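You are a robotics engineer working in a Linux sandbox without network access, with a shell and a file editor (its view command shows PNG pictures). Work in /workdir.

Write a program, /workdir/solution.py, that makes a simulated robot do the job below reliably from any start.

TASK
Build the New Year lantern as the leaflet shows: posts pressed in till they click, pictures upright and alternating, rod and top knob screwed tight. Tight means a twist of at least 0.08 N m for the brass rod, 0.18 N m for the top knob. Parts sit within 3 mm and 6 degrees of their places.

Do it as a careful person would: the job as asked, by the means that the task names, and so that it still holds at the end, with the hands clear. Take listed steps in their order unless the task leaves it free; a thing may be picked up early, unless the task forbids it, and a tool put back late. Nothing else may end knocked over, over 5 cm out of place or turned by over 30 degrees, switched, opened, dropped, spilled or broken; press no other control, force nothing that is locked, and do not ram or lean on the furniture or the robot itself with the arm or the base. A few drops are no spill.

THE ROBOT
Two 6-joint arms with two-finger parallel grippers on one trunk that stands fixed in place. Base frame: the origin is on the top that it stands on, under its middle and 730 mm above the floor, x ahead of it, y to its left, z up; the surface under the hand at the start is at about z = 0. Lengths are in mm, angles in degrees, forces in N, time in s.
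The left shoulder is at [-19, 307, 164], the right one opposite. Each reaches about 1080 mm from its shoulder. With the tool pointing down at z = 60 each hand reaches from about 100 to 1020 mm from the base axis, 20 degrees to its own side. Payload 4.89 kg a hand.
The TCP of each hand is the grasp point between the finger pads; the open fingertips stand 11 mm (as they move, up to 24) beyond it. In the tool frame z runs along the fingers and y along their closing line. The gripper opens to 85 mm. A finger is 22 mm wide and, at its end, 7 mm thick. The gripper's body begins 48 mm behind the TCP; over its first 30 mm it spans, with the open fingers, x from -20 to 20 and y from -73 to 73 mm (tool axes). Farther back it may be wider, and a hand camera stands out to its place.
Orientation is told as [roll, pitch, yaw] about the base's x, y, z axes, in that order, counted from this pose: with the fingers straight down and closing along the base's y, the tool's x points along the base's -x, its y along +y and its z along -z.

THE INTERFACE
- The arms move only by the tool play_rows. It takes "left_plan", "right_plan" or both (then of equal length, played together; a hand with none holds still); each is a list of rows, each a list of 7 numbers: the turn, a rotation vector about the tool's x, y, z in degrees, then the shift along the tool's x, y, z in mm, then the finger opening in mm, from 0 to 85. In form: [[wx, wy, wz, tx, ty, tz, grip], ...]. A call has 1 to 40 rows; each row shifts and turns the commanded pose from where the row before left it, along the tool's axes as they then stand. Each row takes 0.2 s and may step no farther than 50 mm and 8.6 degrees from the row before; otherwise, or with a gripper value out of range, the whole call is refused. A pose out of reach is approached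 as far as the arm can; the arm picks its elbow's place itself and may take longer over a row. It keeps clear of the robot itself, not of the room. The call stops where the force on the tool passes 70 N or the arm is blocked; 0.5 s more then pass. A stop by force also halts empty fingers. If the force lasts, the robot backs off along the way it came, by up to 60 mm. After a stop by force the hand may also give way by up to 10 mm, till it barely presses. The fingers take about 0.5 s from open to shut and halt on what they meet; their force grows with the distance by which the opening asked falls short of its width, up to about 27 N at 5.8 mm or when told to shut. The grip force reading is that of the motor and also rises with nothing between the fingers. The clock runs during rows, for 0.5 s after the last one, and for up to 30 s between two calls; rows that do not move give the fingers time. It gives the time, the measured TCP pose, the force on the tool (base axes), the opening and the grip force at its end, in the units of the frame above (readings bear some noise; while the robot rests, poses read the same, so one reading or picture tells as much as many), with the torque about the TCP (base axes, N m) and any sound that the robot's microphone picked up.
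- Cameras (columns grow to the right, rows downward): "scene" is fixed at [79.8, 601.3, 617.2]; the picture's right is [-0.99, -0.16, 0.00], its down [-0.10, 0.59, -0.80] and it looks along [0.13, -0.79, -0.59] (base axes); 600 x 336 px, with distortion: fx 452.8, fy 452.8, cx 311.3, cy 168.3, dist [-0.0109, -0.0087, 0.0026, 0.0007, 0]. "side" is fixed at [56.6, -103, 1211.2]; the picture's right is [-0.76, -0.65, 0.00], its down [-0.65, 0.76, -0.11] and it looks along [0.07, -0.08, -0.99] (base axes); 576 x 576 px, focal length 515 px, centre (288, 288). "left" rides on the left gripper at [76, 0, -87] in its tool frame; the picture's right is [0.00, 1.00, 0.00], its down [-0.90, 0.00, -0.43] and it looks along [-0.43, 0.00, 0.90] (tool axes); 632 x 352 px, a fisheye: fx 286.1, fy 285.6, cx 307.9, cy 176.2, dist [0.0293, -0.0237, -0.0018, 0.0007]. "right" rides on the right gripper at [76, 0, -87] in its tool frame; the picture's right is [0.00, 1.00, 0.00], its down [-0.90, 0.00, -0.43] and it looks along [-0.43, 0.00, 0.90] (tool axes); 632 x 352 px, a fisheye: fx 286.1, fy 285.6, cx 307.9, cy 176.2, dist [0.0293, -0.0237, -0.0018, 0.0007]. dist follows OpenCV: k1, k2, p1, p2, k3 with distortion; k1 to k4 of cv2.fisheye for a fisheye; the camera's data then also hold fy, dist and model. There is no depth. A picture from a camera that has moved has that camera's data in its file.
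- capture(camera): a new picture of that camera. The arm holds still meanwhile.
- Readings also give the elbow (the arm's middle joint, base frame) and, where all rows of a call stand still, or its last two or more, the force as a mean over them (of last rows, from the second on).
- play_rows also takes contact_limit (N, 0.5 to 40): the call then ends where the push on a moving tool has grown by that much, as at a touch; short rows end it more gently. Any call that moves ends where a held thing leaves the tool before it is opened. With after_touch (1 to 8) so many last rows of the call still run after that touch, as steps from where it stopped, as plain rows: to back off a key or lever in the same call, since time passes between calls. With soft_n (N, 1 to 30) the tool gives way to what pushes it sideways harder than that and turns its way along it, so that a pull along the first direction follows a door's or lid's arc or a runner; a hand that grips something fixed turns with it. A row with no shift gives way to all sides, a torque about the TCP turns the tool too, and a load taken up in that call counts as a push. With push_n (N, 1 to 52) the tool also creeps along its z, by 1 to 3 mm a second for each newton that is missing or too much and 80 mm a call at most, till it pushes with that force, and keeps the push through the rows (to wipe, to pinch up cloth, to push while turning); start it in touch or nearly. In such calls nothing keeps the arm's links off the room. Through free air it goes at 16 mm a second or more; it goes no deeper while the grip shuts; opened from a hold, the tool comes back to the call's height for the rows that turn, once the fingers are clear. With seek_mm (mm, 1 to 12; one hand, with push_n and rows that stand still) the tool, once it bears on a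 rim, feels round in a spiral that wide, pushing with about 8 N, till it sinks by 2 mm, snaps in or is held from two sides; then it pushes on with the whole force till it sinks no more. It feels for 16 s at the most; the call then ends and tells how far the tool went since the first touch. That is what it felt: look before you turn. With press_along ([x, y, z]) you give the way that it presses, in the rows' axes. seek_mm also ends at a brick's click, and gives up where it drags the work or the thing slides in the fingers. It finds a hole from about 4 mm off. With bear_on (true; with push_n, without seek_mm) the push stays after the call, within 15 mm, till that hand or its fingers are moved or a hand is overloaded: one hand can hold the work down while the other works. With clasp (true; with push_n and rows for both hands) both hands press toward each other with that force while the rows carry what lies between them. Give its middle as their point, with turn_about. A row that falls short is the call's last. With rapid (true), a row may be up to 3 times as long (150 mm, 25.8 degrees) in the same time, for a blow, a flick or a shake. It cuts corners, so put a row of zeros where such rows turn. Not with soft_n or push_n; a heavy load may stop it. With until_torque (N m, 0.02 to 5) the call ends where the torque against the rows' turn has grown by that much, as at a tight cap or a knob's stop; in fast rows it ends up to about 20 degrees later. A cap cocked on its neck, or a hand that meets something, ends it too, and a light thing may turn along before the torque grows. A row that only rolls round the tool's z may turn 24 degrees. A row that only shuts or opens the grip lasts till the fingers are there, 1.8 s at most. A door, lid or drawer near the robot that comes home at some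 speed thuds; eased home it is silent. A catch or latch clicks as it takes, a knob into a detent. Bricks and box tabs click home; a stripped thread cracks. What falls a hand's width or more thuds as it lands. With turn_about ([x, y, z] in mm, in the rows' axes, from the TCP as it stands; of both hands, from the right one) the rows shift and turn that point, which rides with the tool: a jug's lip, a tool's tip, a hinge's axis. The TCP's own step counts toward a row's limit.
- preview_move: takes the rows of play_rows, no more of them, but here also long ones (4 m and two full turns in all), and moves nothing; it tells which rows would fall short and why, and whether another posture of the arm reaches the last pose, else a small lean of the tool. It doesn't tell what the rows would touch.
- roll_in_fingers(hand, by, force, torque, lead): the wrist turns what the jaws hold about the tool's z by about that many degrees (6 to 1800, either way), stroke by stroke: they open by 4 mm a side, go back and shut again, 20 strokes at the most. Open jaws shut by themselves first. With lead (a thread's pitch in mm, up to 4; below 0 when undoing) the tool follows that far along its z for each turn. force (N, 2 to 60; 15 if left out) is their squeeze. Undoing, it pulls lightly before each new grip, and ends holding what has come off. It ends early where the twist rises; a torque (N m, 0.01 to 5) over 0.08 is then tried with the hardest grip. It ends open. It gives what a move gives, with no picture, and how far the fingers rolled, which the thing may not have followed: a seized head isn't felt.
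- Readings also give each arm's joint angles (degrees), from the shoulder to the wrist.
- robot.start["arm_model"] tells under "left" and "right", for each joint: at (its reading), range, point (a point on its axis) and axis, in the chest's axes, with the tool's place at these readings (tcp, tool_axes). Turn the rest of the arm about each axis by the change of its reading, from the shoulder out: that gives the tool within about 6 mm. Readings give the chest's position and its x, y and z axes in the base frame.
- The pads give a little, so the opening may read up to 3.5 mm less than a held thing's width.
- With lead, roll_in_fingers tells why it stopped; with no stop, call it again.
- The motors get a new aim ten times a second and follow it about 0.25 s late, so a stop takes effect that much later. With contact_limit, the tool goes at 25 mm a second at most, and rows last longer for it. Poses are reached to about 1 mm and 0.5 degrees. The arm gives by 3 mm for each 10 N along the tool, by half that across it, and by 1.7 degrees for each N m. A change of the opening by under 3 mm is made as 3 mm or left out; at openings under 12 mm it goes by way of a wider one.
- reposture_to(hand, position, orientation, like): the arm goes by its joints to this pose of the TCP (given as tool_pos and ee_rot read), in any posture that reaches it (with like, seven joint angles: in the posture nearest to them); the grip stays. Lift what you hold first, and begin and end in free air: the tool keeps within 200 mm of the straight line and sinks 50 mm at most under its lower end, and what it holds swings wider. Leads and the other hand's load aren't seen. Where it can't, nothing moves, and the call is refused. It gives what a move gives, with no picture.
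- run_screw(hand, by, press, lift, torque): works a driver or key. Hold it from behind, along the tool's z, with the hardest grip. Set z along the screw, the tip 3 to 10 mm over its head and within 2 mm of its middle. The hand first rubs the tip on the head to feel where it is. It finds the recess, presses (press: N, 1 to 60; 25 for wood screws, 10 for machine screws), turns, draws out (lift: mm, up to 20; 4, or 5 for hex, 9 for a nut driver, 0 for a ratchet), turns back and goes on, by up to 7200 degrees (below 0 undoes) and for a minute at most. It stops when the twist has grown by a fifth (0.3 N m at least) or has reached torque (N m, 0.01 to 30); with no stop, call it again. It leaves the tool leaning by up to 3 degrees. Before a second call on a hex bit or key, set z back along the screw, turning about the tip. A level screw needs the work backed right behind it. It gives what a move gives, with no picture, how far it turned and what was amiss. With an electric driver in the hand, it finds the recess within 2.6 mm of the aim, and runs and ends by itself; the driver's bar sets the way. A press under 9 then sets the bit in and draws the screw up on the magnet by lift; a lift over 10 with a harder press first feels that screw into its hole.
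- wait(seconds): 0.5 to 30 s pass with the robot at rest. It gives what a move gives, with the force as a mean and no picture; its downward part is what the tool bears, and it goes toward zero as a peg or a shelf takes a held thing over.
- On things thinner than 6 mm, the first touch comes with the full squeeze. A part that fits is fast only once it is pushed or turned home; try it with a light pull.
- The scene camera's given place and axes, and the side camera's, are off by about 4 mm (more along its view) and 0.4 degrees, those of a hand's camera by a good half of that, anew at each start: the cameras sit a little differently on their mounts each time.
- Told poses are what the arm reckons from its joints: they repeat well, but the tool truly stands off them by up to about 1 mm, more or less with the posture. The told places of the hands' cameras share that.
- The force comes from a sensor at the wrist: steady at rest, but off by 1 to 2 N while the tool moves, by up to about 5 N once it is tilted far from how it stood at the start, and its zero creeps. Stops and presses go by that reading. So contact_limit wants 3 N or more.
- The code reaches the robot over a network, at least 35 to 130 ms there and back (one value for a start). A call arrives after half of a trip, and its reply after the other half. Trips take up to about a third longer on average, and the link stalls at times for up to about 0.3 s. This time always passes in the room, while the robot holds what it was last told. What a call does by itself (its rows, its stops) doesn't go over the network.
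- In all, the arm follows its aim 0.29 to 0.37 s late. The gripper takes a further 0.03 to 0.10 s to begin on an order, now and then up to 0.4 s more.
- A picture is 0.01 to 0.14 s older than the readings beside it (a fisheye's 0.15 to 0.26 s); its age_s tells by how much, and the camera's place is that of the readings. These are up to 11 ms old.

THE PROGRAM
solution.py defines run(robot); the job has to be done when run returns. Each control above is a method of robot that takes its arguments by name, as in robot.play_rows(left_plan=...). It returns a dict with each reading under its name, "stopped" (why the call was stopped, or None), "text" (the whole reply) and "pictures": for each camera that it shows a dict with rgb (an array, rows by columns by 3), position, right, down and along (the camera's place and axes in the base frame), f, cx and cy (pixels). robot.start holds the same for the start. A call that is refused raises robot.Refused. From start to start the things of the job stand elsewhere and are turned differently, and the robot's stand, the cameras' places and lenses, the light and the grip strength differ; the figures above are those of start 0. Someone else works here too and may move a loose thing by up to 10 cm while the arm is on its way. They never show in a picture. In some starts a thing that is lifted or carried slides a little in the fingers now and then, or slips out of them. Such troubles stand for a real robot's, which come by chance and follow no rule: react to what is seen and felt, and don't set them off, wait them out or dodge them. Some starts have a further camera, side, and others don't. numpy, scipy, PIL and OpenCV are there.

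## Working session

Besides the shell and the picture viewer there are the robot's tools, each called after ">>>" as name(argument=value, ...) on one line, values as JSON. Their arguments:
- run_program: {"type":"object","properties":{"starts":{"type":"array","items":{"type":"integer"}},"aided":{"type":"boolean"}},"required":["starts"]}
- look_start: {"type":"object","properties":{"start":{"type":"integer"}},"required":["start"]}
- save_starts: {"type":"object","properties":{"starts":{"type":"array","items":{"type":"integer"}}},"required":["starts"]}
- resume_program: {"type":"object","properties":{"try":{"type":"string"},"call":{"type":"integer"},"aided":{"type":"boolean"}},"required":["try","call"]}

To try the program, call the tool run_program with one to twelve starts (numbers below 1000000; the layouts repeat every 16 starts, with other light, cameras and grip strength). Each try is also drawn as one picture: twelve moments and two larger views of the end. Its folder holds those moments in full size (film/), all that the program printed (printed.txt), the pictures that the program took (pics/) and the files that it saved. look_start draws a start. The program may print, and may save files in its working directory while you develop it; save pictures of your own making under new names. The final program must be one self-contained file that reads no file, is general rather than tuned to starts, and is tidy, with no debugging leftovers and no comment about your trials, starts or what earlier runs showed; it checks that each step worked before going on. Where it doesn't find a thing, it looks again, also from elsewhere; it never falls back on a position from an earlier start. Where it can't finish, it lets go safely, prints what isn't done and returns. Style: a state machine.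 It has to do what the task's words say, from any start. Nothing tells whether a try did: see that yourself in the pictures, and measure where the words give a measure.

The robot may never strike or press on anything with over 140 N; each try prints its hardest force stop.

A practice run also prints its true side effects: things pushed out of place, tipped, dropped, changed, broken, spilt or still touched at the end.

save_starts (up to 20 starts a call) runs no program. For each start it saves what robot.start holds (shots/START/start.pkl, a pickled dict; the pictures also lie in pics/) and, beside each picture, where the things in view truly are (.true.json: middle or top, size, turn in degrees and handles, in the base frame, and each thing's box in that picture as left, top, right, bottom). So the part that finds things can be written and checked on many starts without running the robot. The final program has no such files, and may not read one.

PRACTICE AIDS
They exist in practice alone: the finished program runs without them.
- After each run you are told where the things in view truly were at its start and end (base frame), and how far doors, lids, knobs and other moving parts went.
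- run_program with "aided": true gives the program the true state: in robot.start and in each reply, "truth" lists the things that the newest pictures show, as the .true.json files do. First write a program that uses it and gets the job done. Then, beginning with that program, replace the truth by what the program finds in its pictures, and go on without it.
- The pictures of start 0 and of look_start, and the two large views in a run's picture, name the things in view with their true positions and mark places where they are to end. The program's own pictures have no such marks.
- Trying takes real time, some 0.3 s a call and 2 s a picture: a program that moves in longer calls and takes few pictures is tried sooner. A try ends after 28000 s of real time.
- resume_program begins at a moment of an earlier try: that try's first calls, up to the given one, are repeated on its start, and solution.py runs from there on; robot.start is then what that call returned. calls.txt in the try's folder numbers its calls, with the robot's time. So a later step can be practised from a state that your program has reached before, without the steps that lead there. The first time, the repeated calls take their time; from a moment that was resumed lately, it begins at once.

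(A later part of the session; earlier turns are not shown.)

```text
truly, at the start (base frame, mm): lantern base middle [293.0, -459.0, 19.0], turned -81.0 degrees; light ring middle [361.0, -908.0, 10.0], turned -54.0 degrees; shade tube middle [141.0, -269.0, 35.0], turned 98.0 degrees; lantern crown middle [383.0, -73.0, 5.0], turned 99.0 degrees; blossom pane middle [227.0, -138.0, 69.0], turned 2.0 degrees; blossom pane middle [228.0, -174.0, 69.0], turned 2.0 degrees; blossom pane middle [230.0, -210.0, 69.0], turned 2.0 degrees; bamboo pane middle [231.0, -246.0, 69.0], turned 2.0 degrees; bamboo pane middle [232.0, -282.0, 69.0], turned 2.0 degrees; bamboo pane middle [233.0, -318.0, 69.0], turned 2.0 degrees; lantern roof middle [420.0, -705.0, 28.0], turned -90.0 degrees; jade ring middle [248.0, -811.0, 5.0], turned -152.0 degrees; brass rod middle [258.0, -741.0, 92.0], turned -174.0 degrees; lantern post middle [222.0, -622.0, 69.0], turned -174.0 degrees; lantern post middle [226.0, -662.0, 69.0], turned -174.0 degrees; lantern post middle [231.0, -701.0, 69.0], turned -174.0 degrees
truly, at the end (base frame, mm): lantern base middle [423.0, -481.0, 19.0], turned 8.0 degrees; light ring middle [419.0, -286.0, 10.0], turned -138.0 degrees; shade tube middle [141.0, -269.0, 35.0], turned 98.0 degrees; lantern crown middle [383.0, -73.0, 5.0], turned 99.0 degrees; blossom pane middle [223.0, -51.0, 69.0], turned 2.0 degrees; blossom pane middle [225.0, -87.0, 69.0], turned 2.0 degrees; blossom pane middle [226.0, -123.0, 69.0], turned 2.0 degrees; bamboo pane middle [227.0, -158.0, 69.0], turned 2.0 degrees; bamboo pane middle [229.0, -195.0, 69.0], turned 2.0 degrees; bamboo pane middle [231.0, -231.0, 69.0], turned 2.0 degrees; lantern roof middle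 [420.0, -705.0, 28.0], turned -90.0 degrees; jade ring middle [248.0, -811.0, 5.0], turned -152.0 degrees; brass rod middle [423.0, -481.0, 114.0], turned 117.0 degrees; lantern post middle [222.0, -622.0, 69.0], turned -174.0 degrees; lantern post middle [226.0, -662.0, 69.0], turned -174.0 degrees; lantern post middle [231.0, -701.0, 69.0], turned -174.0 degrees
 154
[320 974s]   move light ring [ 419.5 -287.1   34.2] z [-0. -9. -5.] to [ 419.5 -287.1    0. ] z [-0. -9. -5.] merit 1.25 w 58
[320 974s] bring cpu 154
[322 975s]   see light ring NO q 0.31 tone 0.45 moved [-0.1  0.2 -1. ] 0.0 err [ 0.4  2.1 -0.7] yaw 0 tilt 0.2/22
[322 975s]   see light ring NO q 0.32 tone 0.5 moved [-0.2  0.3 -0. ] -0.0 err [0.3 2.2 0.3] yaw 0 tilt 0.2/22
Trouble: the light ring is not seen in the fingers.
[322 975s] recover cpu 154
[322 975s] resume cpu 154
[322 975s] fetch cpu 154
[322 975s]   move light ring [ 419.4 -287.    35.3] z [-0. -9. -5.] to [ 419.4 -287.     0. ] z [-0. -9. -5.] merit 1.25 w 58
[322 975s] bring cpu 154
[324 977s]   see light ring NO q 0.33 tone 0.46 moved [-0.1  0.2 -0.9] 0.0 err [ 0.3  2.1 -0.7] yaw 0 tilt 0.2/22
[324 977s]   see light ring NO q 0.32 tone 0.49 moved [-0.2  0.3 -0. ] -0.0 err [0.2 2.2 0.2] yaw 0 tilt 0.2/22
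Trouble: the light ring is not seen in the fingers.
[324 977s] recover cpu 154
[324 977s] resume cpu 154
[324 977s] fetch cpu 155
[324 977s]   move light ring [ 419.3 -287.    35.2] z [-0. -9. -5.] to [ 419.3 -287.     0. ] z [-0. -9. -5.] merit 1.25 w 58
[324 977s] bring cpu 155
[326 978s]   see light ring NO q 0.27 tone 0.43 moved [-0.   0.2 -1.2] -0.0 err [ 0.3  2.1 -1. ] yaw 0 tilt 0.4/22
[326 978s]   see light ring NO q 0.29 tone 0.5 moved [-0.2  0.3 -0. ] 0.0 err [0.1 2.1 0.1] yaw 0 tilt 0.3/22
Trouble: the light ring is not seen in the fingers.
[326 978s] recover cpu 155
[326 978s] resume cpu 155
[326 978s] fetch cpu 155
[326 978s]   move light ring [ 419.4 -287.2   35.1] z [-0. -9. -5.] to [ 419.4 -287.2    0. ] z [-0. -9. -5.] merit 1.25 w 58
[326 978s] bring cpu 155
[328 979s]   see light ring NO q 0.31 tone 0.42 moved [-0.   0.2 -1.4] -0.0 err [ 0.4  2.1 -1.3] yaw 0 tilt 0.4/22
[328 979s]   see light ring NO q 0.30 tone 0.5 moved [-0.2  0.3 -0. ] 0.0 err [0.2 2.1 0.1] yaw 0 tilt 0.3/22
Trouble: the light ring is not seen in the fingers.
[328 979s] recover cpu 155
[328 979s] resume cpu 155
[328 979s] finish cpu 155
[329 982s]   stop: stopped in row 7 (right hand): LIM F [ 1.4 -6.  -1.2] p [ 419.6 -278.8   30.6]
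[329 982s]   lower [ 0.  -0.6  9.3] F [ 1.4 -6.  -1.2]
Not done: the light ring is not in place; the shade tube is not in place; the post is not in place; the crown is not in place; the blossom pane is not in place; the bamboo pane is not in place; the roof is not in place; the jade ring is not in place; the top knob is not in place; the rack is not back in its place.

start 15: the program ran to its end; ended at 1498 s after 504 calls; force stops 0; side effects: ln pane3 is still touched; ln pane5 is still touched; picture: runs/034_start15/film.png
truly, at the start (base frame, mm): lantern base middle [405.0, -464.0, 19.0], turned 155.0 degrees; light ring middle [506.0, -870.0, 10.0], turned -63.0 degrees; shade tube middle [286.0, -74.0, 35.0], turned -109.0 degrees; lantern crown middle [442.0, -239.0, 5.0], turned -88.0 degrees; blossom pane middle [181.0, -135.0, 69.0], turned 5.0 degrees; blossom pane middle [184.0, -171.0, 69.0], turned 5.0 degrees; blossom pane middle [188.0, -207.0, 69.0], turned 5.0 degrees; bamboo pane middle [191.0, -242.0, 69.0], turned 5.0 degrees; bamboo pane middle [194.0, -278.0, 69.0], turned 5.0 degrees; bamboo pane middle [197.0, -314.0, 69.0], turned 5.0 degrees; lantern roof middle [421.0, -707.0, 28.0], turned -91.0 degrees; jade ring middle [351.0, -909.0, 5.0], turned 136.0 degrees; brass rod middle [148.0, -732.0, 92.0], turned 150.0 degrees; lantern post middle [190.0, -615.0, 69.0], turned 150.0 degrees; lantern post middle [170.0, -650.0, 69.0], turned 150.0 degrees; lantern post middle [150.0, -685.0, 69.0], turned 150.0 degrees
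truly, at the end (base frame, mm): lantern base middle [404.0, -463.0, 19.0], turned 154.0 degrees; light ring middle [404.0, -464.0, 36.0], turned 39.0 degrees; shade tube middle [404.0, -464.0, 71.0], turned 165.0 degrees; lantern crown middle [442.0, -239.0, 5.0], turned -88.0 degrees; blossom pane middle [179.0, -117.0, 69.0], turned 4.0 degrees; blossom pane middle [182.0, -153.0, 69.0], turned 4.0 degrees; blossom pane middle [185.0, -189.0, 69.0], turned 4.0 degrees; bamboo pane middle [189.0, -227.0, 69.0], turned 4.0 degrees; bamboo pane middle [191.0, -261.0, 69.0], turned 5.0 degrees; bamboo pane middle [194.0, -299.0, 69.0], turned 4.0 degrees; lantern roof middle [421.0, -707.0, 28.0], turned -91.0 degrees; jade ring middle [351.0, -909.0, 5.0], turned 136.0 degrees; brass rod middle [404.0, -463.0, 114.0], turned 164.0 degrees; lantern post middle [395.0, -413.0, 33.0], turned 105.0 degrees; lantern post middle [462.0, -423.0, 74.0], turned 79.0 degrees; lantern post middle [399.0, -393.0, 74.0], turned 76.0 degrees
-281.8  -63. ] yaw 0 tilt 88.3/0
[472 1414s]   cand post 1.38 q 0.58 tone 0.55 at [ 503.1 -707.1    7. ] z [-0. -1.  0.] err [  41.1 -284.1  -67. ] yaw 0 tilt 90.0/0
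[472 1414s]   cand post 1.34 q 0.48 tone 0.57 at [ 502.1 -717.2   10.7] z [-0.   1.   0.1] err [  40.1 -294.2  -63.3] yaw 0 tilt 86.3/0
[472 1414s] resume cpu 173
[472 1414s] next_step cpu 173
[472 1414s] unblock cpu 173
Trouble: the post cannot be taken as it seems to lie.
[472 1414s] recover cpu 173
[472 1414s] search cpu 173
[478 1426s]   cand post 1.26 q 0.43 tone 0.54 at [ 587.7 -591.3   58.5] z [0. 0. 1.] err [ 125.7 -168.3  -15.5] yaw 0 tilt 0.0/0
[478 1426s]   cand post 1.24 q 0.29 tone 0.62 at [ 577.5 -616.6   58.5] z [0. 0. 1.] err [ 115.5 -193.6  -15.5] yaw 0 tilt 0.0/0
[478 1426s]   cand post 1.21 q 0.49 tone 0.72 at [ 560.9 -616.3   64.1] z [-0.2 -0.1  1. ] err [  98.9 -193.3   -9.9] yaw 0 tilt 13.4/0
[485 1445s]   cand post 1.30 q 0.40 tone 0.71 at [ 566.5 -596.5   58.5] z [0. 0. 1.] err [ 104.5 -173.5  -15.5] yaw 0 tilt 0.0/0
[485 1445s]   cand post 1.15 q 0.39 tone 0.77 at [ 569.4 -582.8   59.7] z [ 0.1  0.4 -0.9] err [ 107.4 -159.8  -14.3] yaw 0 tilt 153.9/0
[485 1445s]   cand post 1.14 q 0.43 tone 0.72 at [ 566.6 -595.8   54.7] z [-0. -0.  1.] err [ 104.6 -172.8  -19.3] yaw 0 tilt 1.3/0
[492 1465s]   cand post 1.32 q 0.47 tone 0.52 at [ 503.2 -703.4   11.6] z [0. 1. 0.] err [  41.2 -280.4  -62.4] yaw 0 tilt 87.7/0
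[492 1465s]   cand post 1.26 q 0.41 tone 0.56 at [ 501.5 -717.9   12.3] z [0.  1.  0.1] err [  39.5 -294.9  -61.7] yaw 0 tilt 85.9/0
[492 1465s]   cand post 1.26 q 0.41 tone 0.51 at [ 505.  -702.4    7. ] z [0. 1. 0.] err [  43.  -279.4  -67. ] yaw 0 tilt 90.0/0
[492 1465s] resume cpu 179
[492 1465s] next_step cpu 179
[492 1465s] unblock cpu 179
Trouble: the post cannot be taken as it seems to lie.
[492 1465s] recover cpu 179
[492 1465s] resume cpu 179
[492 1465s] tidy cpu 179
[495 1477s]   see rack ok q 0.86 tone None moved [2.8 0.5 0. ] 0.0 
[495 1477s]   see bamboo pane ok q 0.89 tone None moved [1.9 0.2 0. ] -0.1 err [ 1.2 -1.7  0. ] yaw -0 tilt 0.2/2
[498 1485s]   grasp bamboo pane gap 4.1 F [-0.2  2.2  1.1] off [0.2 0.1 0.2]
[502 1493s]   see rack ok q 0.67 tone None moved [-1.5  2.9  0. ] -0.5 
[502 1493s] tidy cpu 180
[502 1493s] finish cpu 180
Not done: the post is not in place; the crown is not in place; the blossom pane is not in place; the bamboo pane is not in place; the roof is not in place; the jade ring is not in place; the top knob is not in place.
```

```bash
cd /workdir && cat pr.sh && cat src/k_job.py
```

```text
#!/bin/bash
d=$(ls -d runs/* | tail -1); [ -n "$1" ] && d=$(ls -d runs/$1* | tail -1)
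sed -E "s/stopped in row ([0-9]*) .right hand.: the force on the tool changed by as much as was asked; the commanded pose now lies on the row.s line, as far along as the tool got/LIM\\1/g" $d/printed.txt | cut -c1-${2:-260}; echo $d; tail -1 $d/calls.txt


# ---------------------------------------------------------------- the job

class Step(collections.namedtuple("Step", "kind seats entry gates arrival short torque proud", defaults=(0, 0, 3.5))):
    """Where a part goes. Seats and heights are in the frame of what takes it.

    The part is carried to the height arrival, first meets what takes it at entry and passes tight openings at the
    gates. The fingers stop short of the seat by so much, and a screwed part is then tightened to the torque.
    It counts as seated where it seems to stand less than proud above its seat.
    """

    def above(self, height):
        """A height, counted from where the fingers stop."""
        return np.subtract(height, self.seats[0].p[2] + self.short)

    @property
    def column(self):
        """How far the hand comes straight down, and whether it must stand upright."""
        return self.above(self.arrival), self.torque > 0


def on_axis(z):
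    return [flat((0, 0), 0, z)]


def pane_step(kind, sides):
    return Step(kind, [side_place(k, BASE_TOP - 12) for k in sides], ROOF_SEAT, (ROOF_SEAT, BASE_TOP), 170, 8.7, 0, 7)


ROD_TOP, ROOF_SEAT = BASE_TOP + 175, CROWN_SEAT + 10
OVER_ROD = ROD_TOP + 30
POST_SEATS = [flat(POST_CIRCLE * heading(60 * k), 0, BASE_TOP - 10) for k in range(6)]
STEPS = [Step(ROD, on_axis(BASE_TOP), 37, (), 70, 8.3, 0.11),
         Step(RING, on_axis(BASE_TOP), ROD_TOP, (ROD_TOP, ROD_TOP - 20), OVER_ROD, proud=4),
         Step(TUBE, on_axis(BASE_TOP + 10), ROD_TOP, (BASE_TOP + 20,), OVER_ROD, proud=7),
         *6 * [Step(POST, POST_SEATS, BASE_TOP, (BASE_TOP,), 160, 2, proud=6)],
         Step(CROWN, on_axis(CROWN_SEAT), 132, (132, 128), OVER_ROD),
         *3 * [pane_step(BLOSSOM, (0, 2, 4))],
         *3 * [pane_step(BAMBOO, (1, 3, 5))],
         Step(ROOF, on_axis(ROOF_SEAT), ROD_TOP, (ROD_TOP - 35, ROD_TOP - 55, 140), OVER_ROD),
         Step(JADE, on_axis(ROOF_SEAT + 56), ROD_TOP, (ROD_TOP,), OVER_ROD),
         Step(KNOB, on_axis(ROOF_SEAT + 66), ROD_TOP, (), OVER_ROD, 7.4, 0.23)]
SHELVINGS = ([Step(kind, [slot], 30, (30,), 150) for kind in PANES for slot in RACK_SLOTS] +
             [Step(POST, [hole], 20, (20,), 150) for hole in POST_HOLES] + [Step(ROD, [ROD_HOLE], 20, (20,), 60)])
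LEAST_SCORE = {ROOF: 0.42, CROWN: 0.5, BASE: 0.45, RACK: 0.24, STAND: 0.25, TUBE: 0.35, RING: 0.3, JADE: 0.2,
               KNOB: 0.38}
PATIENCE = 7
AT_HOME = vec(40, 23)

# A part's trip by a move to a place, and the state that follows it.
Errand = collections.namedtuple("Errand", "part step move place then")


def on_table(kind, poses):
    level = poses[0].p[2]
    return Step(kind, poses, level + 20, (level + 12,), level + 35)


class Job:
    """The state machine: each state does one piece of work and gives the next state.

    After a trouble the work goes on from the stage that it was in.
    """

    def __init__(self, robot):
        self.world = World()
        self.arm = Arm(robot, self.world)
        self.eye = Eye(self.arm, self.world)
        self.planner = Planner(self.arm, self.world)
        self.hand = Hand(self.arm, self.eye, self.planner)
        self.loose = {kind: Thing(kind) for kind in LEAST_SCORE}
        self.base, self.rack, self.stand = (self.loose[kind] for kind in (BASE, RACK, STAND))
        self.world.things = [*self.loose.values(), Thing(ROD, self.stand, ROD_HOLE),
                             *[Thing(POST, self.stand, hole) for hole in POST_HOLES],
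                             *[Thing(PANES[k // 3], self.rack, slot) for k, slot in enumerate(RACK_SLOTS)]]
        self.views, self.table_edge = [], TABLE_LOW[1]
        self.homes, self.tracks = {}, NO_SOLIDS
        self.stage, self.troubles, self.missing = self.wake, 0, None
        self.errand = self.origin = self.unpressed = None

    def work(self):
        state = self.stage
        while state:
            note("state", self, state)
            try:
                state = state()
            except (Trouble, self.arm.robot.Refused) as trouble:
                print(f"Trouble: {trouble}.")
                self.troubles, self.missing = self.troubles + 1, getattr(trouble, "thing", None)
                state = self.recover
        self.report()

    def report(self):
        undone = [f"the {step.kind.name} is not in place" for step in STEPS[self.built:]]
        undone += ["a post has not clicked"] * bool(self.unpressed)
        undone += [f"the {holder.kind.name} is not back in its place" for holder in self.astray()]
        print(f"Not done: {'; '.join(dict.fromkeys(undone))}." if undone else "The lantern is built.")

    # ---- finding the things

    def wake(self):
        """Raises both arms without swinging them, the left one looking about on its way out of the work."""
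        arm = self.arm
        swing, roll = arm.joints[[0, 6]]
        if arm.joints[1] < -60:
            for lift, bend in ((-55, 25), (-30, 15), (0, 20)):
                arm.reposture("right", vec(swing, lift, 0, bend, lift + bend, 90, roll))
            arm.reposture("right", vec(40, 0, 0, 20, 20, 90, 40))
        else:
            arm.shift(max(0, 400 - arm.tool.p[2]) * UP)
        swing, roll = vec(arm.reply["left_joint angles"])[[0, 6]]
        for posture in ((0, 0, 70, 70, 90, roll), (0, 0, 70, 60, 100, 10), (-10, 0, 50, 15, 95, 10)):
            arm.reposture("left", vec(swing, posture))
            self.views.append(self.eye.snap("left"))
        arm.reposture("left", vec(swing, -20, 0, 40, 20, 90, 10))
        self.world.fixed = np.vstack([MAST, left_arm_balls(vec(arm.reply["left_joint angles"]))])
        return self.survey

    def survey(self):
        """Looks over the table; the shoulder only swings once the tall things near it are known."""
        self.stage = self.survey
        seen, near = np.zeros(len(TABLE_SPOTS)), 1 + 2 * (np.linalg.norm(TABLE_SPOTS - ARM_BASE, axis=1) < 380)
        for _ in range(3):
            self.views += self.eye.look_round(4, seen, self.arm.joints[:1], near)
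            self.take_stock()
            if self.rack.pose and self.stand.pose:
                self.views += self.eye.look_round(5, seen, None, near)
                self.take_stock()
                break
        if not (self.rack.pose and self.stand.pose):
            raise Trouble("the rack and the stand were not both found")
        return self.clear_rack

    def take_stock(self):
        """Finds every loose thing in the views, and what else stands on the table."""
        evidence, taken = Evidence(self.views), NO_SOLIDS
        for thing in self.loose.values():
            thing.put(None)
        for kind, thing in self.loose.items():
            riders = [(rider.kind, rider.seat) for rider in self.world.group(thing)[1:]]
            yaws = range(0, 360, 12) if riders else range(0, 60, 10) if kind.fold else (0,)
            pose, score = evidence.best(riders or [(kind, Pose())], yaws, taken)
            note("stock", thing, pose, score)
            if score > LEAST_SCORE[kind]:
                thing.put(pose)
                taken = np.vstack([taken, thing.solids()])
        for thing in self.loose.values():
            if thing.pose and thing.kind.fold:
                self.eye.settle_on(self.views, thing)
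        self.world.clutter, self.table_edge = clutter_seen(self.views, self.world.known())

    # ---- choosing errands

    def goals(self, part, step, holder):
        """The poses at which the fingers may leave the part: those of the step's seats that no like part takes."""
        seats = [holder.pose @ seat if holder else seat for seat in step.seats]
        taken = [thing.pose(part.kind.middle) for thing in self.world.things
                 if thing.pose and thing is not part and thing.kind.blocks is part.kind.blocks]
        return [seat @ turned + step.short * UP for seat in seats for turned in symmetries(part.kind)
                if all(norm(seat(part.kind.middle) - middle) > 20 for middle in taken)]

    def moves(self, part, step, holder):
        return self.planner.moves(part, self.goals(part, step, holder), *step.column)

    def plan(self, part, step, holder, moves=None):
        """The errand that does the step with this part, or None."""
        move = self.planner.passable(part, moves or self.moves(part, step, holder), step.column[0])
        if move is None:
            return None
        place = Thing(part.kind)
        place.put(move.goal, holder)
        return Errand(part, step, move, place, self.stage)

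    def free_spots(self, thing, radius, keep_out=NO_SOLIDS):
        """The thing's own place and others, as far as they are clear out to the radius, and the room beyond that."""
        spots = np.array([(x, y, 0) for x in range(0, 720, 12) for y in range(-1140, 400, 12)], float)
        spots = np.vstack([thing.pose.p * (1, 1, 0), spots])
        others = np.vstack([self.world.solids(self.world.group(thing)), solid((0, 0), 0, 70), solid(ARM_BASE, 0, 100),
                            self.tracks, keep_out])
        gaps = np.minimum(footprint_gaps(spots, others), spots[:, 1] - self.table_edge - 30) - radius
        return spots[gaps > 0], gaps[gaps > 0]

    def resting_steps(self, thing, keep_out):
        """Steps that put a thing aside, each with what then holds it: its holder, upright on the table, or lying."""
        kind, pose = thing.kind, thing.pose
        shelf = self.rack if kind in PANES else self.stand
        yield from ((step, shelf) for step in SHELVINGS if step.kind is kind and thing.holder is not shelf)
        rests = [(Pose(), kind.radius, (pose.yaw,))] * (kind not in PANES)
        rests += [(kind.lying, kind.height / 2, range(0, 360, 30))] * bool(kind.lying and pose.tilt > 15)
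        for rest, radius, yaws in rests:
            spots, gaps = self.free_spots(thing, radius + 14, keep_out)
            away, out = np.linalg.norm(spots - pose.p, axis=1), np.linalg.norm((spots - ARM_BASE)[:, :2], axis=1)
            cost = 0.2 * away + 1000 * (away < 30) + 2 * np.maximum(0, 350 - out) + np.maximum(0, out - 620)
            cost -= np.minimum(gaps, 56)
            for _ in range(min(8, len(cost))):
                spot = spots[cost.argmin()]
                cost[np.linalg.norm(spots - spot, axis=1) < 60] += 1000
                yield on_table(kind, [flat(spot, yaw) @ rest for yaw in yaws]), None

    def parking(self, thing, keep_out=NO_SOLIDS, suits=lambda: True):
        """An errand that puts a thing aside where, if it then stands, it suits; or None."""
        start = thing.holder, thing.seat
        if thing is not self.arm.held and not self.planner.takings(thing):
            return None
        for step, holder in self.resting_steps(thing, keep_out):
            goals, held, self.arm.held = self.goals(thing, step, holder), self.arm.held, None
            thing.put(goals[0] if goals else thing.pose, holder)
            suited = goals and (thing.pose.tilt > 15 or suits())
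            (thing.holder, thing.seat), self.arm.held = start, held
            errand = suited and self.plan(thing, step, holder)
            if errand:
                return errand
        return None

    def detour(self, errand):
        """Sets out on an errand that only prepares the work; those count against the patience."""
        self.troubles, self.errand = self.troubles + 1, errand
        return self.fetch if self.troubles <= PATIENCE else self.recover

    # ---- making room

    def shoulder_gap(self, holder, pose):
        """The room between the swinging shoulder and what the holder holds, were it at this pose."""
        edges = [rider.seat((x * rider.kind.radius, 0, 0)) for rider in self.world.group(holder)[1:] for x in (-1, 0, 1)]
        away = np.linalg.norm((pose(np.reshape(edges, (-1, 3))) - ARM_BASE)[:, :2], axis=1)
        return away.min(initial=1e3) - SHOULDER_SWEEP

    def plan_tow(self, holder, lack, ignore=()):
        panes = self.world.group(holder)[1:] if holder is self.rack else []
        return self.planner.tow(holder, panes or [holder], lack, self.table_edge, ignore)

    def make_room(self, holder, suits=lambda pose: True):
        """Slides a holder out of the shoulder's sweep to a pose that suits, or sets out to move a part that hinders
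        that. Gives the next state, or None where neither can be done."""
        riders = self.world.group(holder)[1:]

        def lack(pose):
            off_mast = min(norm((pose @ rider.seat).p[:2]) for rider in riders)
            return max(0, 150 - off_mast, 12 - self.shoulder_gap(holder, pose)) or float(not suits(pose))

        tow = self.plan_tow(holder, lack)
        if tow:
            self.troubles += 1
            self.homes.setdefault(holder, holder.pose)
            self.tracks = np.vstack([self.tracks, *map(holder.solids, [holder.pose] + tow.path)])
            self.hand.tow(holder, tow)
            return self.stage if self.troubles <= PATIENCE else self.recover
        near = [thing for thing in self.loose.values() if thing.pose and not thing.holder and
                thing not in (self.rack, self.stand) and len(self.world.group(thing)) == 1]
        for thing in sorted(near, key=lambda thing: norm(thing.pose.p - holder.pose.p))[:4]:
            tow = self.plan_tow(holder, lack, [thing])
            errand = tow and self.parking(thing, np.vstack([holder.solids(pose) for pose in tow.path]))
            if errand:
                return self.detour(errand)
        return None

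    def clear_rack(self):
        self.stage = self.clear_rack
        return self.shoulder_gap(self.rack, self.rack.pose) < 5 and self.make_room(self.rack) or self.place_base

    def rehearse(self):
        """The least merit among the best moves of all the steps, were the lantern built where the base now stands."""
        kept, least = [(thing, thing.holder, thing.seat) for thing in self.world.things], 2.0
        for step in STEPS:
            parts = self.parts_for(step)
            part, moves = self.choose(step, [part for part in parts if part.pose] or parts)
            if not (moves and moves[0].merit > 0.75) and part.pose:
                goals = self.goals(part, step, self.base)
                moves = self.planner.placings(part, goals, *step.column, upright_grips(step.kind))
                least = least if moves else -1.0
            if least < 0:
                break
            least = min([least] + [move.merit for move in moves[:1]])
            part.put(moves[0].goal - step.short * UP if moves else self.base.pose @ step.seats[0], self.base)
        for thing, holder, seat in kept:
            thing.holder, thing.seat = holder, seat
        return least

    def place_base(self):
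        """Chooses a pose for the base at which every step can be done, and sets out to take it there."""
        self.stage, base, start = self.place_base, self.base, self.base.pose
        if not start:
            raise Missing(base, "has not been seen")
        spots, gaps = self.free_spots(base, BASE.radius + 4)
        away, out = np.linalg.norm(spots - start.p, axis=1), np.linalg.norm((spots - ARM_BASE)[:, :2], axis=1)
        cost = (0.1 * away - 45 * (away < 1) + 1.2 * np.maximum(0, 365 - out) + 0.15 * np.maximum(0, out - 520) -
                0.8 * np.minimum(gaps, 26) + np.maximum(0, 290 - np.linalg.norm(spots, axis=1)))
        cost[(out < 305) | (out > 800)] = math.inf
        best = (0.0, None)
        for _ in range(6 + 3 * self.troubles):
            if cost.min(initial=math.inf) == math.inf or best[0] > 0.7:
                break
            spot = spots[cost.argmin()]
            cost[np.linalg.norm(spots - spot, axis=1) < 40] = math.inf
            stays = norm(spot - start.p) < 1
            errand = None if stays else self.plan(base, on_table(BASE, [flat(spot, start.yaw)]), None)
            if stays or errand:
                base.put(start if stays else errand.place.pose)
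                best = max(best, (self.rehearse(), errand), key=lambda option: option[0])
                note("site", spot, best[0])
                base.put(start)
        if best[0] <= 0:
            raise Trouble("there is no place to build the lantern")
        self.errand = best[1] and best[1]._replace(then=self.calibrate)
        return self.fetch if self.errand else self.calibrate

    def calibrate(self):
        self.stage, self.arm.opening = self.calibrate, 85.0
        self.eye.calibrate(self.base)
        self.troubles = 0
        return self.next_step

    # ---- building

    @property
    def built(self):
        """How many steps are done."""
        return len(self.world.group(self.base)) - 1

    def parts_for(self, step):
        return [thing for thing in self.world.things if thing.kind is step.kind and thing.holder is not self.base]

    def choose(self, step, parts):
        """The one of the parts that is best taken next for the step, and its moves."""
        best = (parts[0], [])
        for part in sorted((part for part in parts if part.pose), key=lambda part: -norm(part.pose.p - ARM_BASE)):
            moves = self.moves(part, step, self.base)
            if moves and (not best[1] or moves[0].merit > best[1][0].merit):
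                best = (part, moves)
            if moves and moves[0].merit > 0.7:
                break
        return best

    def next_step(self):
        """Chooses how to do the next step: straight away, or by standing its part where it is better taken."""
        self.stage = self.next_step
        if self.unpressed:
            return self.press
        if self.built == len(STEPS):
            return self.tidy
        step = STEPS[self.built]
        parts = [part for part in self.parts_for(step) if part.pose]
        if not parts:
            raise Missing(self.parts_for(step)[0], "has not been seen")
        shelved = [part for part in parts if part.holder in (self.rack, self.stand)]
        strays = sorted((part for part in parts if part not in shelved), key=lambda part: part is not self.arm.held)
        for group in [[part] for part in strays] + [shelved] * bool(shelved):
            part, moves = self.choose(step, group)
            self.errand = moves and self.plan(part, step, self.base, moves)
            if not self.errand or self.errand.move.merit < 0.45:
                least = 0.3 + (self.errand.move.merit if self.errand else 0)
                aside = self.parking(part, suits=lambda: any(m.merit > least for m in self.moves(part, step, self.base)))
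                if aside:
                    return self.detour(aside)
            if self.errand:
                return self.fetch
            if part is self.arm.held:
                raise Trouble(f"there is nowhere to put the {step.kind.name}")
        return self.unblock

    def unblock(self):
        """Slides a holder that keeps the hand from the next part."""
        step = STEPS[self.built]
        for holder in (self.stand, self.rack):
            parts = [part for part in self.parts_for(step) if part.holder is holder]
            if parts or self.shoulder_gap(holder, holder.pose) < 5:
                state = self.make_room(holder, lambda pose: not parts or self.planner.in_reach(parts[0], holder, pose))
                if state:
                    return state
        if self.parts_for(step)[0].holder is None:
            raise Missing(self.parts_for(step)[0], "cannot be taken as it seems to lie")
        raise Trouble(f"there is no way to take the {step.kind.name}")

    def fetch(self):
        """Takes the errand's part; one that is already in its thread is only gripped."""
        part, step, move, place, _ = self.errand
        note("move", part, move)
        if part is self.arm.held:
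            return self.bring
        self.origin, off = part.pose, part.pose.p - place.pose.p
        if step.torque and norm(off[:2]) < 4 and off[2] < -2:
            self.hand.approach(part, move.grip, move.way_in)
            self.hand.close_on(part, move.grip, move.way_in)
            return self.tighten
        self.hand.take(part, move.grip, move.way_in)
        return self.bring

    def bring(self):
        """Carries the part to just over its place and measures both from there."""
        arm, hand, eye, (part, step, _, place, _) = self.arm, self.hand, self.eye, self.errand
        over = lambda height: hand.tool_for(place.pose) + step.above(height) * UP
        measure_holder = lambda view: eye.confirm(view, place.holder, disc(8), (-3, -1.5, 0, 1.5, 3))
        if part.kind is ROOF and place.holder and self.troubles:
            for past_roof in eye.look_about(place.pose.p, 300, [(0, 1, 0)]):
                measure_holder(past_roof)
        hand.go(over(step.arrival))
        if step.arrival > step.entry + HOVER + 12 and not arm.line(over(step.entry + HOVER), 5, contact_limit=5):
            raise Missing(place.holder)
        if part.kind is not BASE:
            view = eye.snap()
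            hand.measure_held(view)
            if place.holder and part.kind is not ROOF:
                measure_holder(view)
        if step.torque:
            level, aside = (BASE_TOP, 22) if part.kind is ROD else (ROD_TOP, 8.5)
            hand.gauge(place.pose + step.above(level) * UP + aside * arm.tool.R[:, 1])
            hand.measure_held(eye.snap(), gauged=True)
        arm.settle(over(step.entry + 5), 0.4 if place.holder else 2)
        return self.fit

    def fit(self):
        """Lowers the part into its place and lets go of it, unless it is to be screwed."""
        arm, hand, (part, step, move, place, _) = self.arm, self.hand, self.errand
        gates, arm.snapped = step.above(step.gates), False
        if place.holder is None:
            hand.lower(hand.tool_for(place.pose), gates, limit=5 if part.kind is BASE else 3.5, beyond=4)
        else:
            beyond = 0 if part.kind in PANES and step.short else 2.5
            tool = hand.feel_in(place.pose, gates, beyond, step.above(step.entry) / 2 if step.torque else 2.5)
            if step.torque:
                return self.tighten
            if part.kind is POST and place.holder is self.base:
                if not arm.snapped:
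                    hand.lower(tool, (), limit=13, beyond=8)
                self.unpressed = None if arm.snapped else part
        hand.let_go(place.pose - step.short * UP if place.holder else part.kind.resting(place.pose), place.holder)
        arm.shift(BACK_OFF * move.way_out, 12)
        return self.press if self.unpressed else self.check

    def press(self):
        post = self.unpressed
        if not self.hand.press(post.pose((0, 0, POST.height + 2)), 48):
            raise Missing(post, "did not click")
        self.unpressed = None
        return self.check

    def tighten(self):
        part, step, move, place, _ = self.errand
        self.arm.held = None
        part.put(place.pose - step.short * UP)
        tight = self.hand.screw(step.torque)
        self.arm.set_fingers(move.grip.opening)
        self.arm.shift(BACK_OFF * move.way_out, 12)
        if not tight:
            raise Missing(part, "does not come tight")
        part.put(part.pose, self.base)
        return self.check

    def check(self):
        """Looks whether the part is where it was left, and sits as deep as it should."""
        part, step, _, place, then = self.errand
        view, seat = self.eye.snap(), part.seat
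        self.eye.confirm(view, place.holder or part, disc(6), range(-8, 9, 2))
        if place.holder is self.base:
            heights, slack = np.linspace(-3 * UP, 16 * UP, 20), vec(0.5, 0.5, 3, 0.5, 0.5, 0)
            found = self.eye.measure([view], part, heights, slack=slack)
            note("check", part, found, part.seat.p[2] - seat.p[2])
            if part.kind is not POST and not (found and part.seat.p[2] - seat.p[2] < step.proud):
                raise Missing(part, "does not seem to sit in its place")
            part.seat, self.troubles, self.planner.failed = seat, 0, []
        return then

    # ---- after a trouble

    def recover(self):
        """Draws back; where the troubles do not end, gives up the stage for the tidying or the finish."""
        if self.troubles > PATIENCE:
            self.troubles, self.missing = 0, None
            self.stage = {self.tidy: self.finish, self.finish: None}.get(self.stage, self.tidy)
        if self.stage is None:
            return None
        self.hand.draw_back()
        return self.search if self.missing else self.resume

    def search(self):
        """Finds the missing thing anew; a part that turns out to sit in its seat counts as fitted."""
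        thing, self.missing = self.missing, None
        last, fitted, mine = thing.pose, thing.holder is self.base, self.errand and self.errand.part is thing
        guesses = [last] + ([self.origin, self.errand.place.pose - self.errand.step.short * UP] if mine else [])
        thing.put(last)
        self.unpressed = None if thing is self.unpressed else self.unpressed
        if not self.eye.search(thing, [pose for pose in guesses if last and norm((pose.p - last.p)[:2]) < 40]):
            print(f"The {thing.kind.name} was not found.")
            thing.put(last if thing in (self.base, self.rack, self.stand) else None)
        elif mine and self.errand.place.holder and (fitted or not self.errand.step.torque):
            self.lodge(thing, self.errand.step, self.errand.place.holder)
        return self.resume

    def lodge(self, part, step, holder):
        for goal in self.goals(part, step, holder):
            seat = goal - step.short * UP
            off, twisted = part.pose.p - seat.p, seat.gap_to(part.pose)[1] if part.kind.fold else part.pose.tilt
            if norm(off[:2]) < 3 and -4 < off[2] < step.proud and twisted < 5:
                part.put(seat, holder)
                part.just_found = False
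                self.unpressed = part if part.kind is POST and holder is self.base else self.unpressed
                return

    def resume(self):
        """Goes on with the stage; first puts down what is held, unless the stage is to try again with it."""
        held = self.arm.held
        again = self.stage == self.next_step and self.errand and self.errand.place.holder is self.base
        if held is None or self.stage == self.finish or again and self.troubles % 3:
            return self.stage
        self.errand = self.parking(held)
        if not self.errand:
            raise Trouble(f"there is nowhere to put the {held.kind.name}")
        return self.fetch

    # ---- ending

    def homesick(self, holder, share, pose):
        """By how much a holder at this pose would be farther from its home than this share of what will do."""
        return np.maximum(0, pose.gap_to(self.homes[holder]) - share * AT_HOME) @ (1, 1.6)

    def astray(self):
        return [holder for holder in self.homes if self.homesick(holder, 1, holder.pose)]

    def tidy(self):
        """Slides the rack and the stand back to where they stood."""
        self.stage = self.tidy
        for holder, share in itertools.product(reversed(self.homes), (0.5, 0.85)):
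            lack = functools.partial(self.homesick, holder, share)
            tow = lack(holder.pose) > 6 and self.plan_tow(holder, lack)
            if tow:
                self.troubles += 1
                self.hand.tow(holder, tow)
                return self.tidy if self.troubles <= PATIENCE else self.finish
        return self.finish

    def finish(self):
        """Sets down what may still be held, and takes the hand well away from the lantern."""
        self.stage, arm = self.finish, self.arm
        if arm.held:
            self.hand.lower(arm.aim - arm.held.points[:, 2].min() * UP, limit=4)
            self.hand.let_go(arm.held.pose)
            arm.shift(BACK_OFF * UP, 12)
        if self.base.pose:
            self.eye.look_at(self.base.pose((0, 0, 100)), 400)
        return None


def run(robot):
    Job(robot).work()
```

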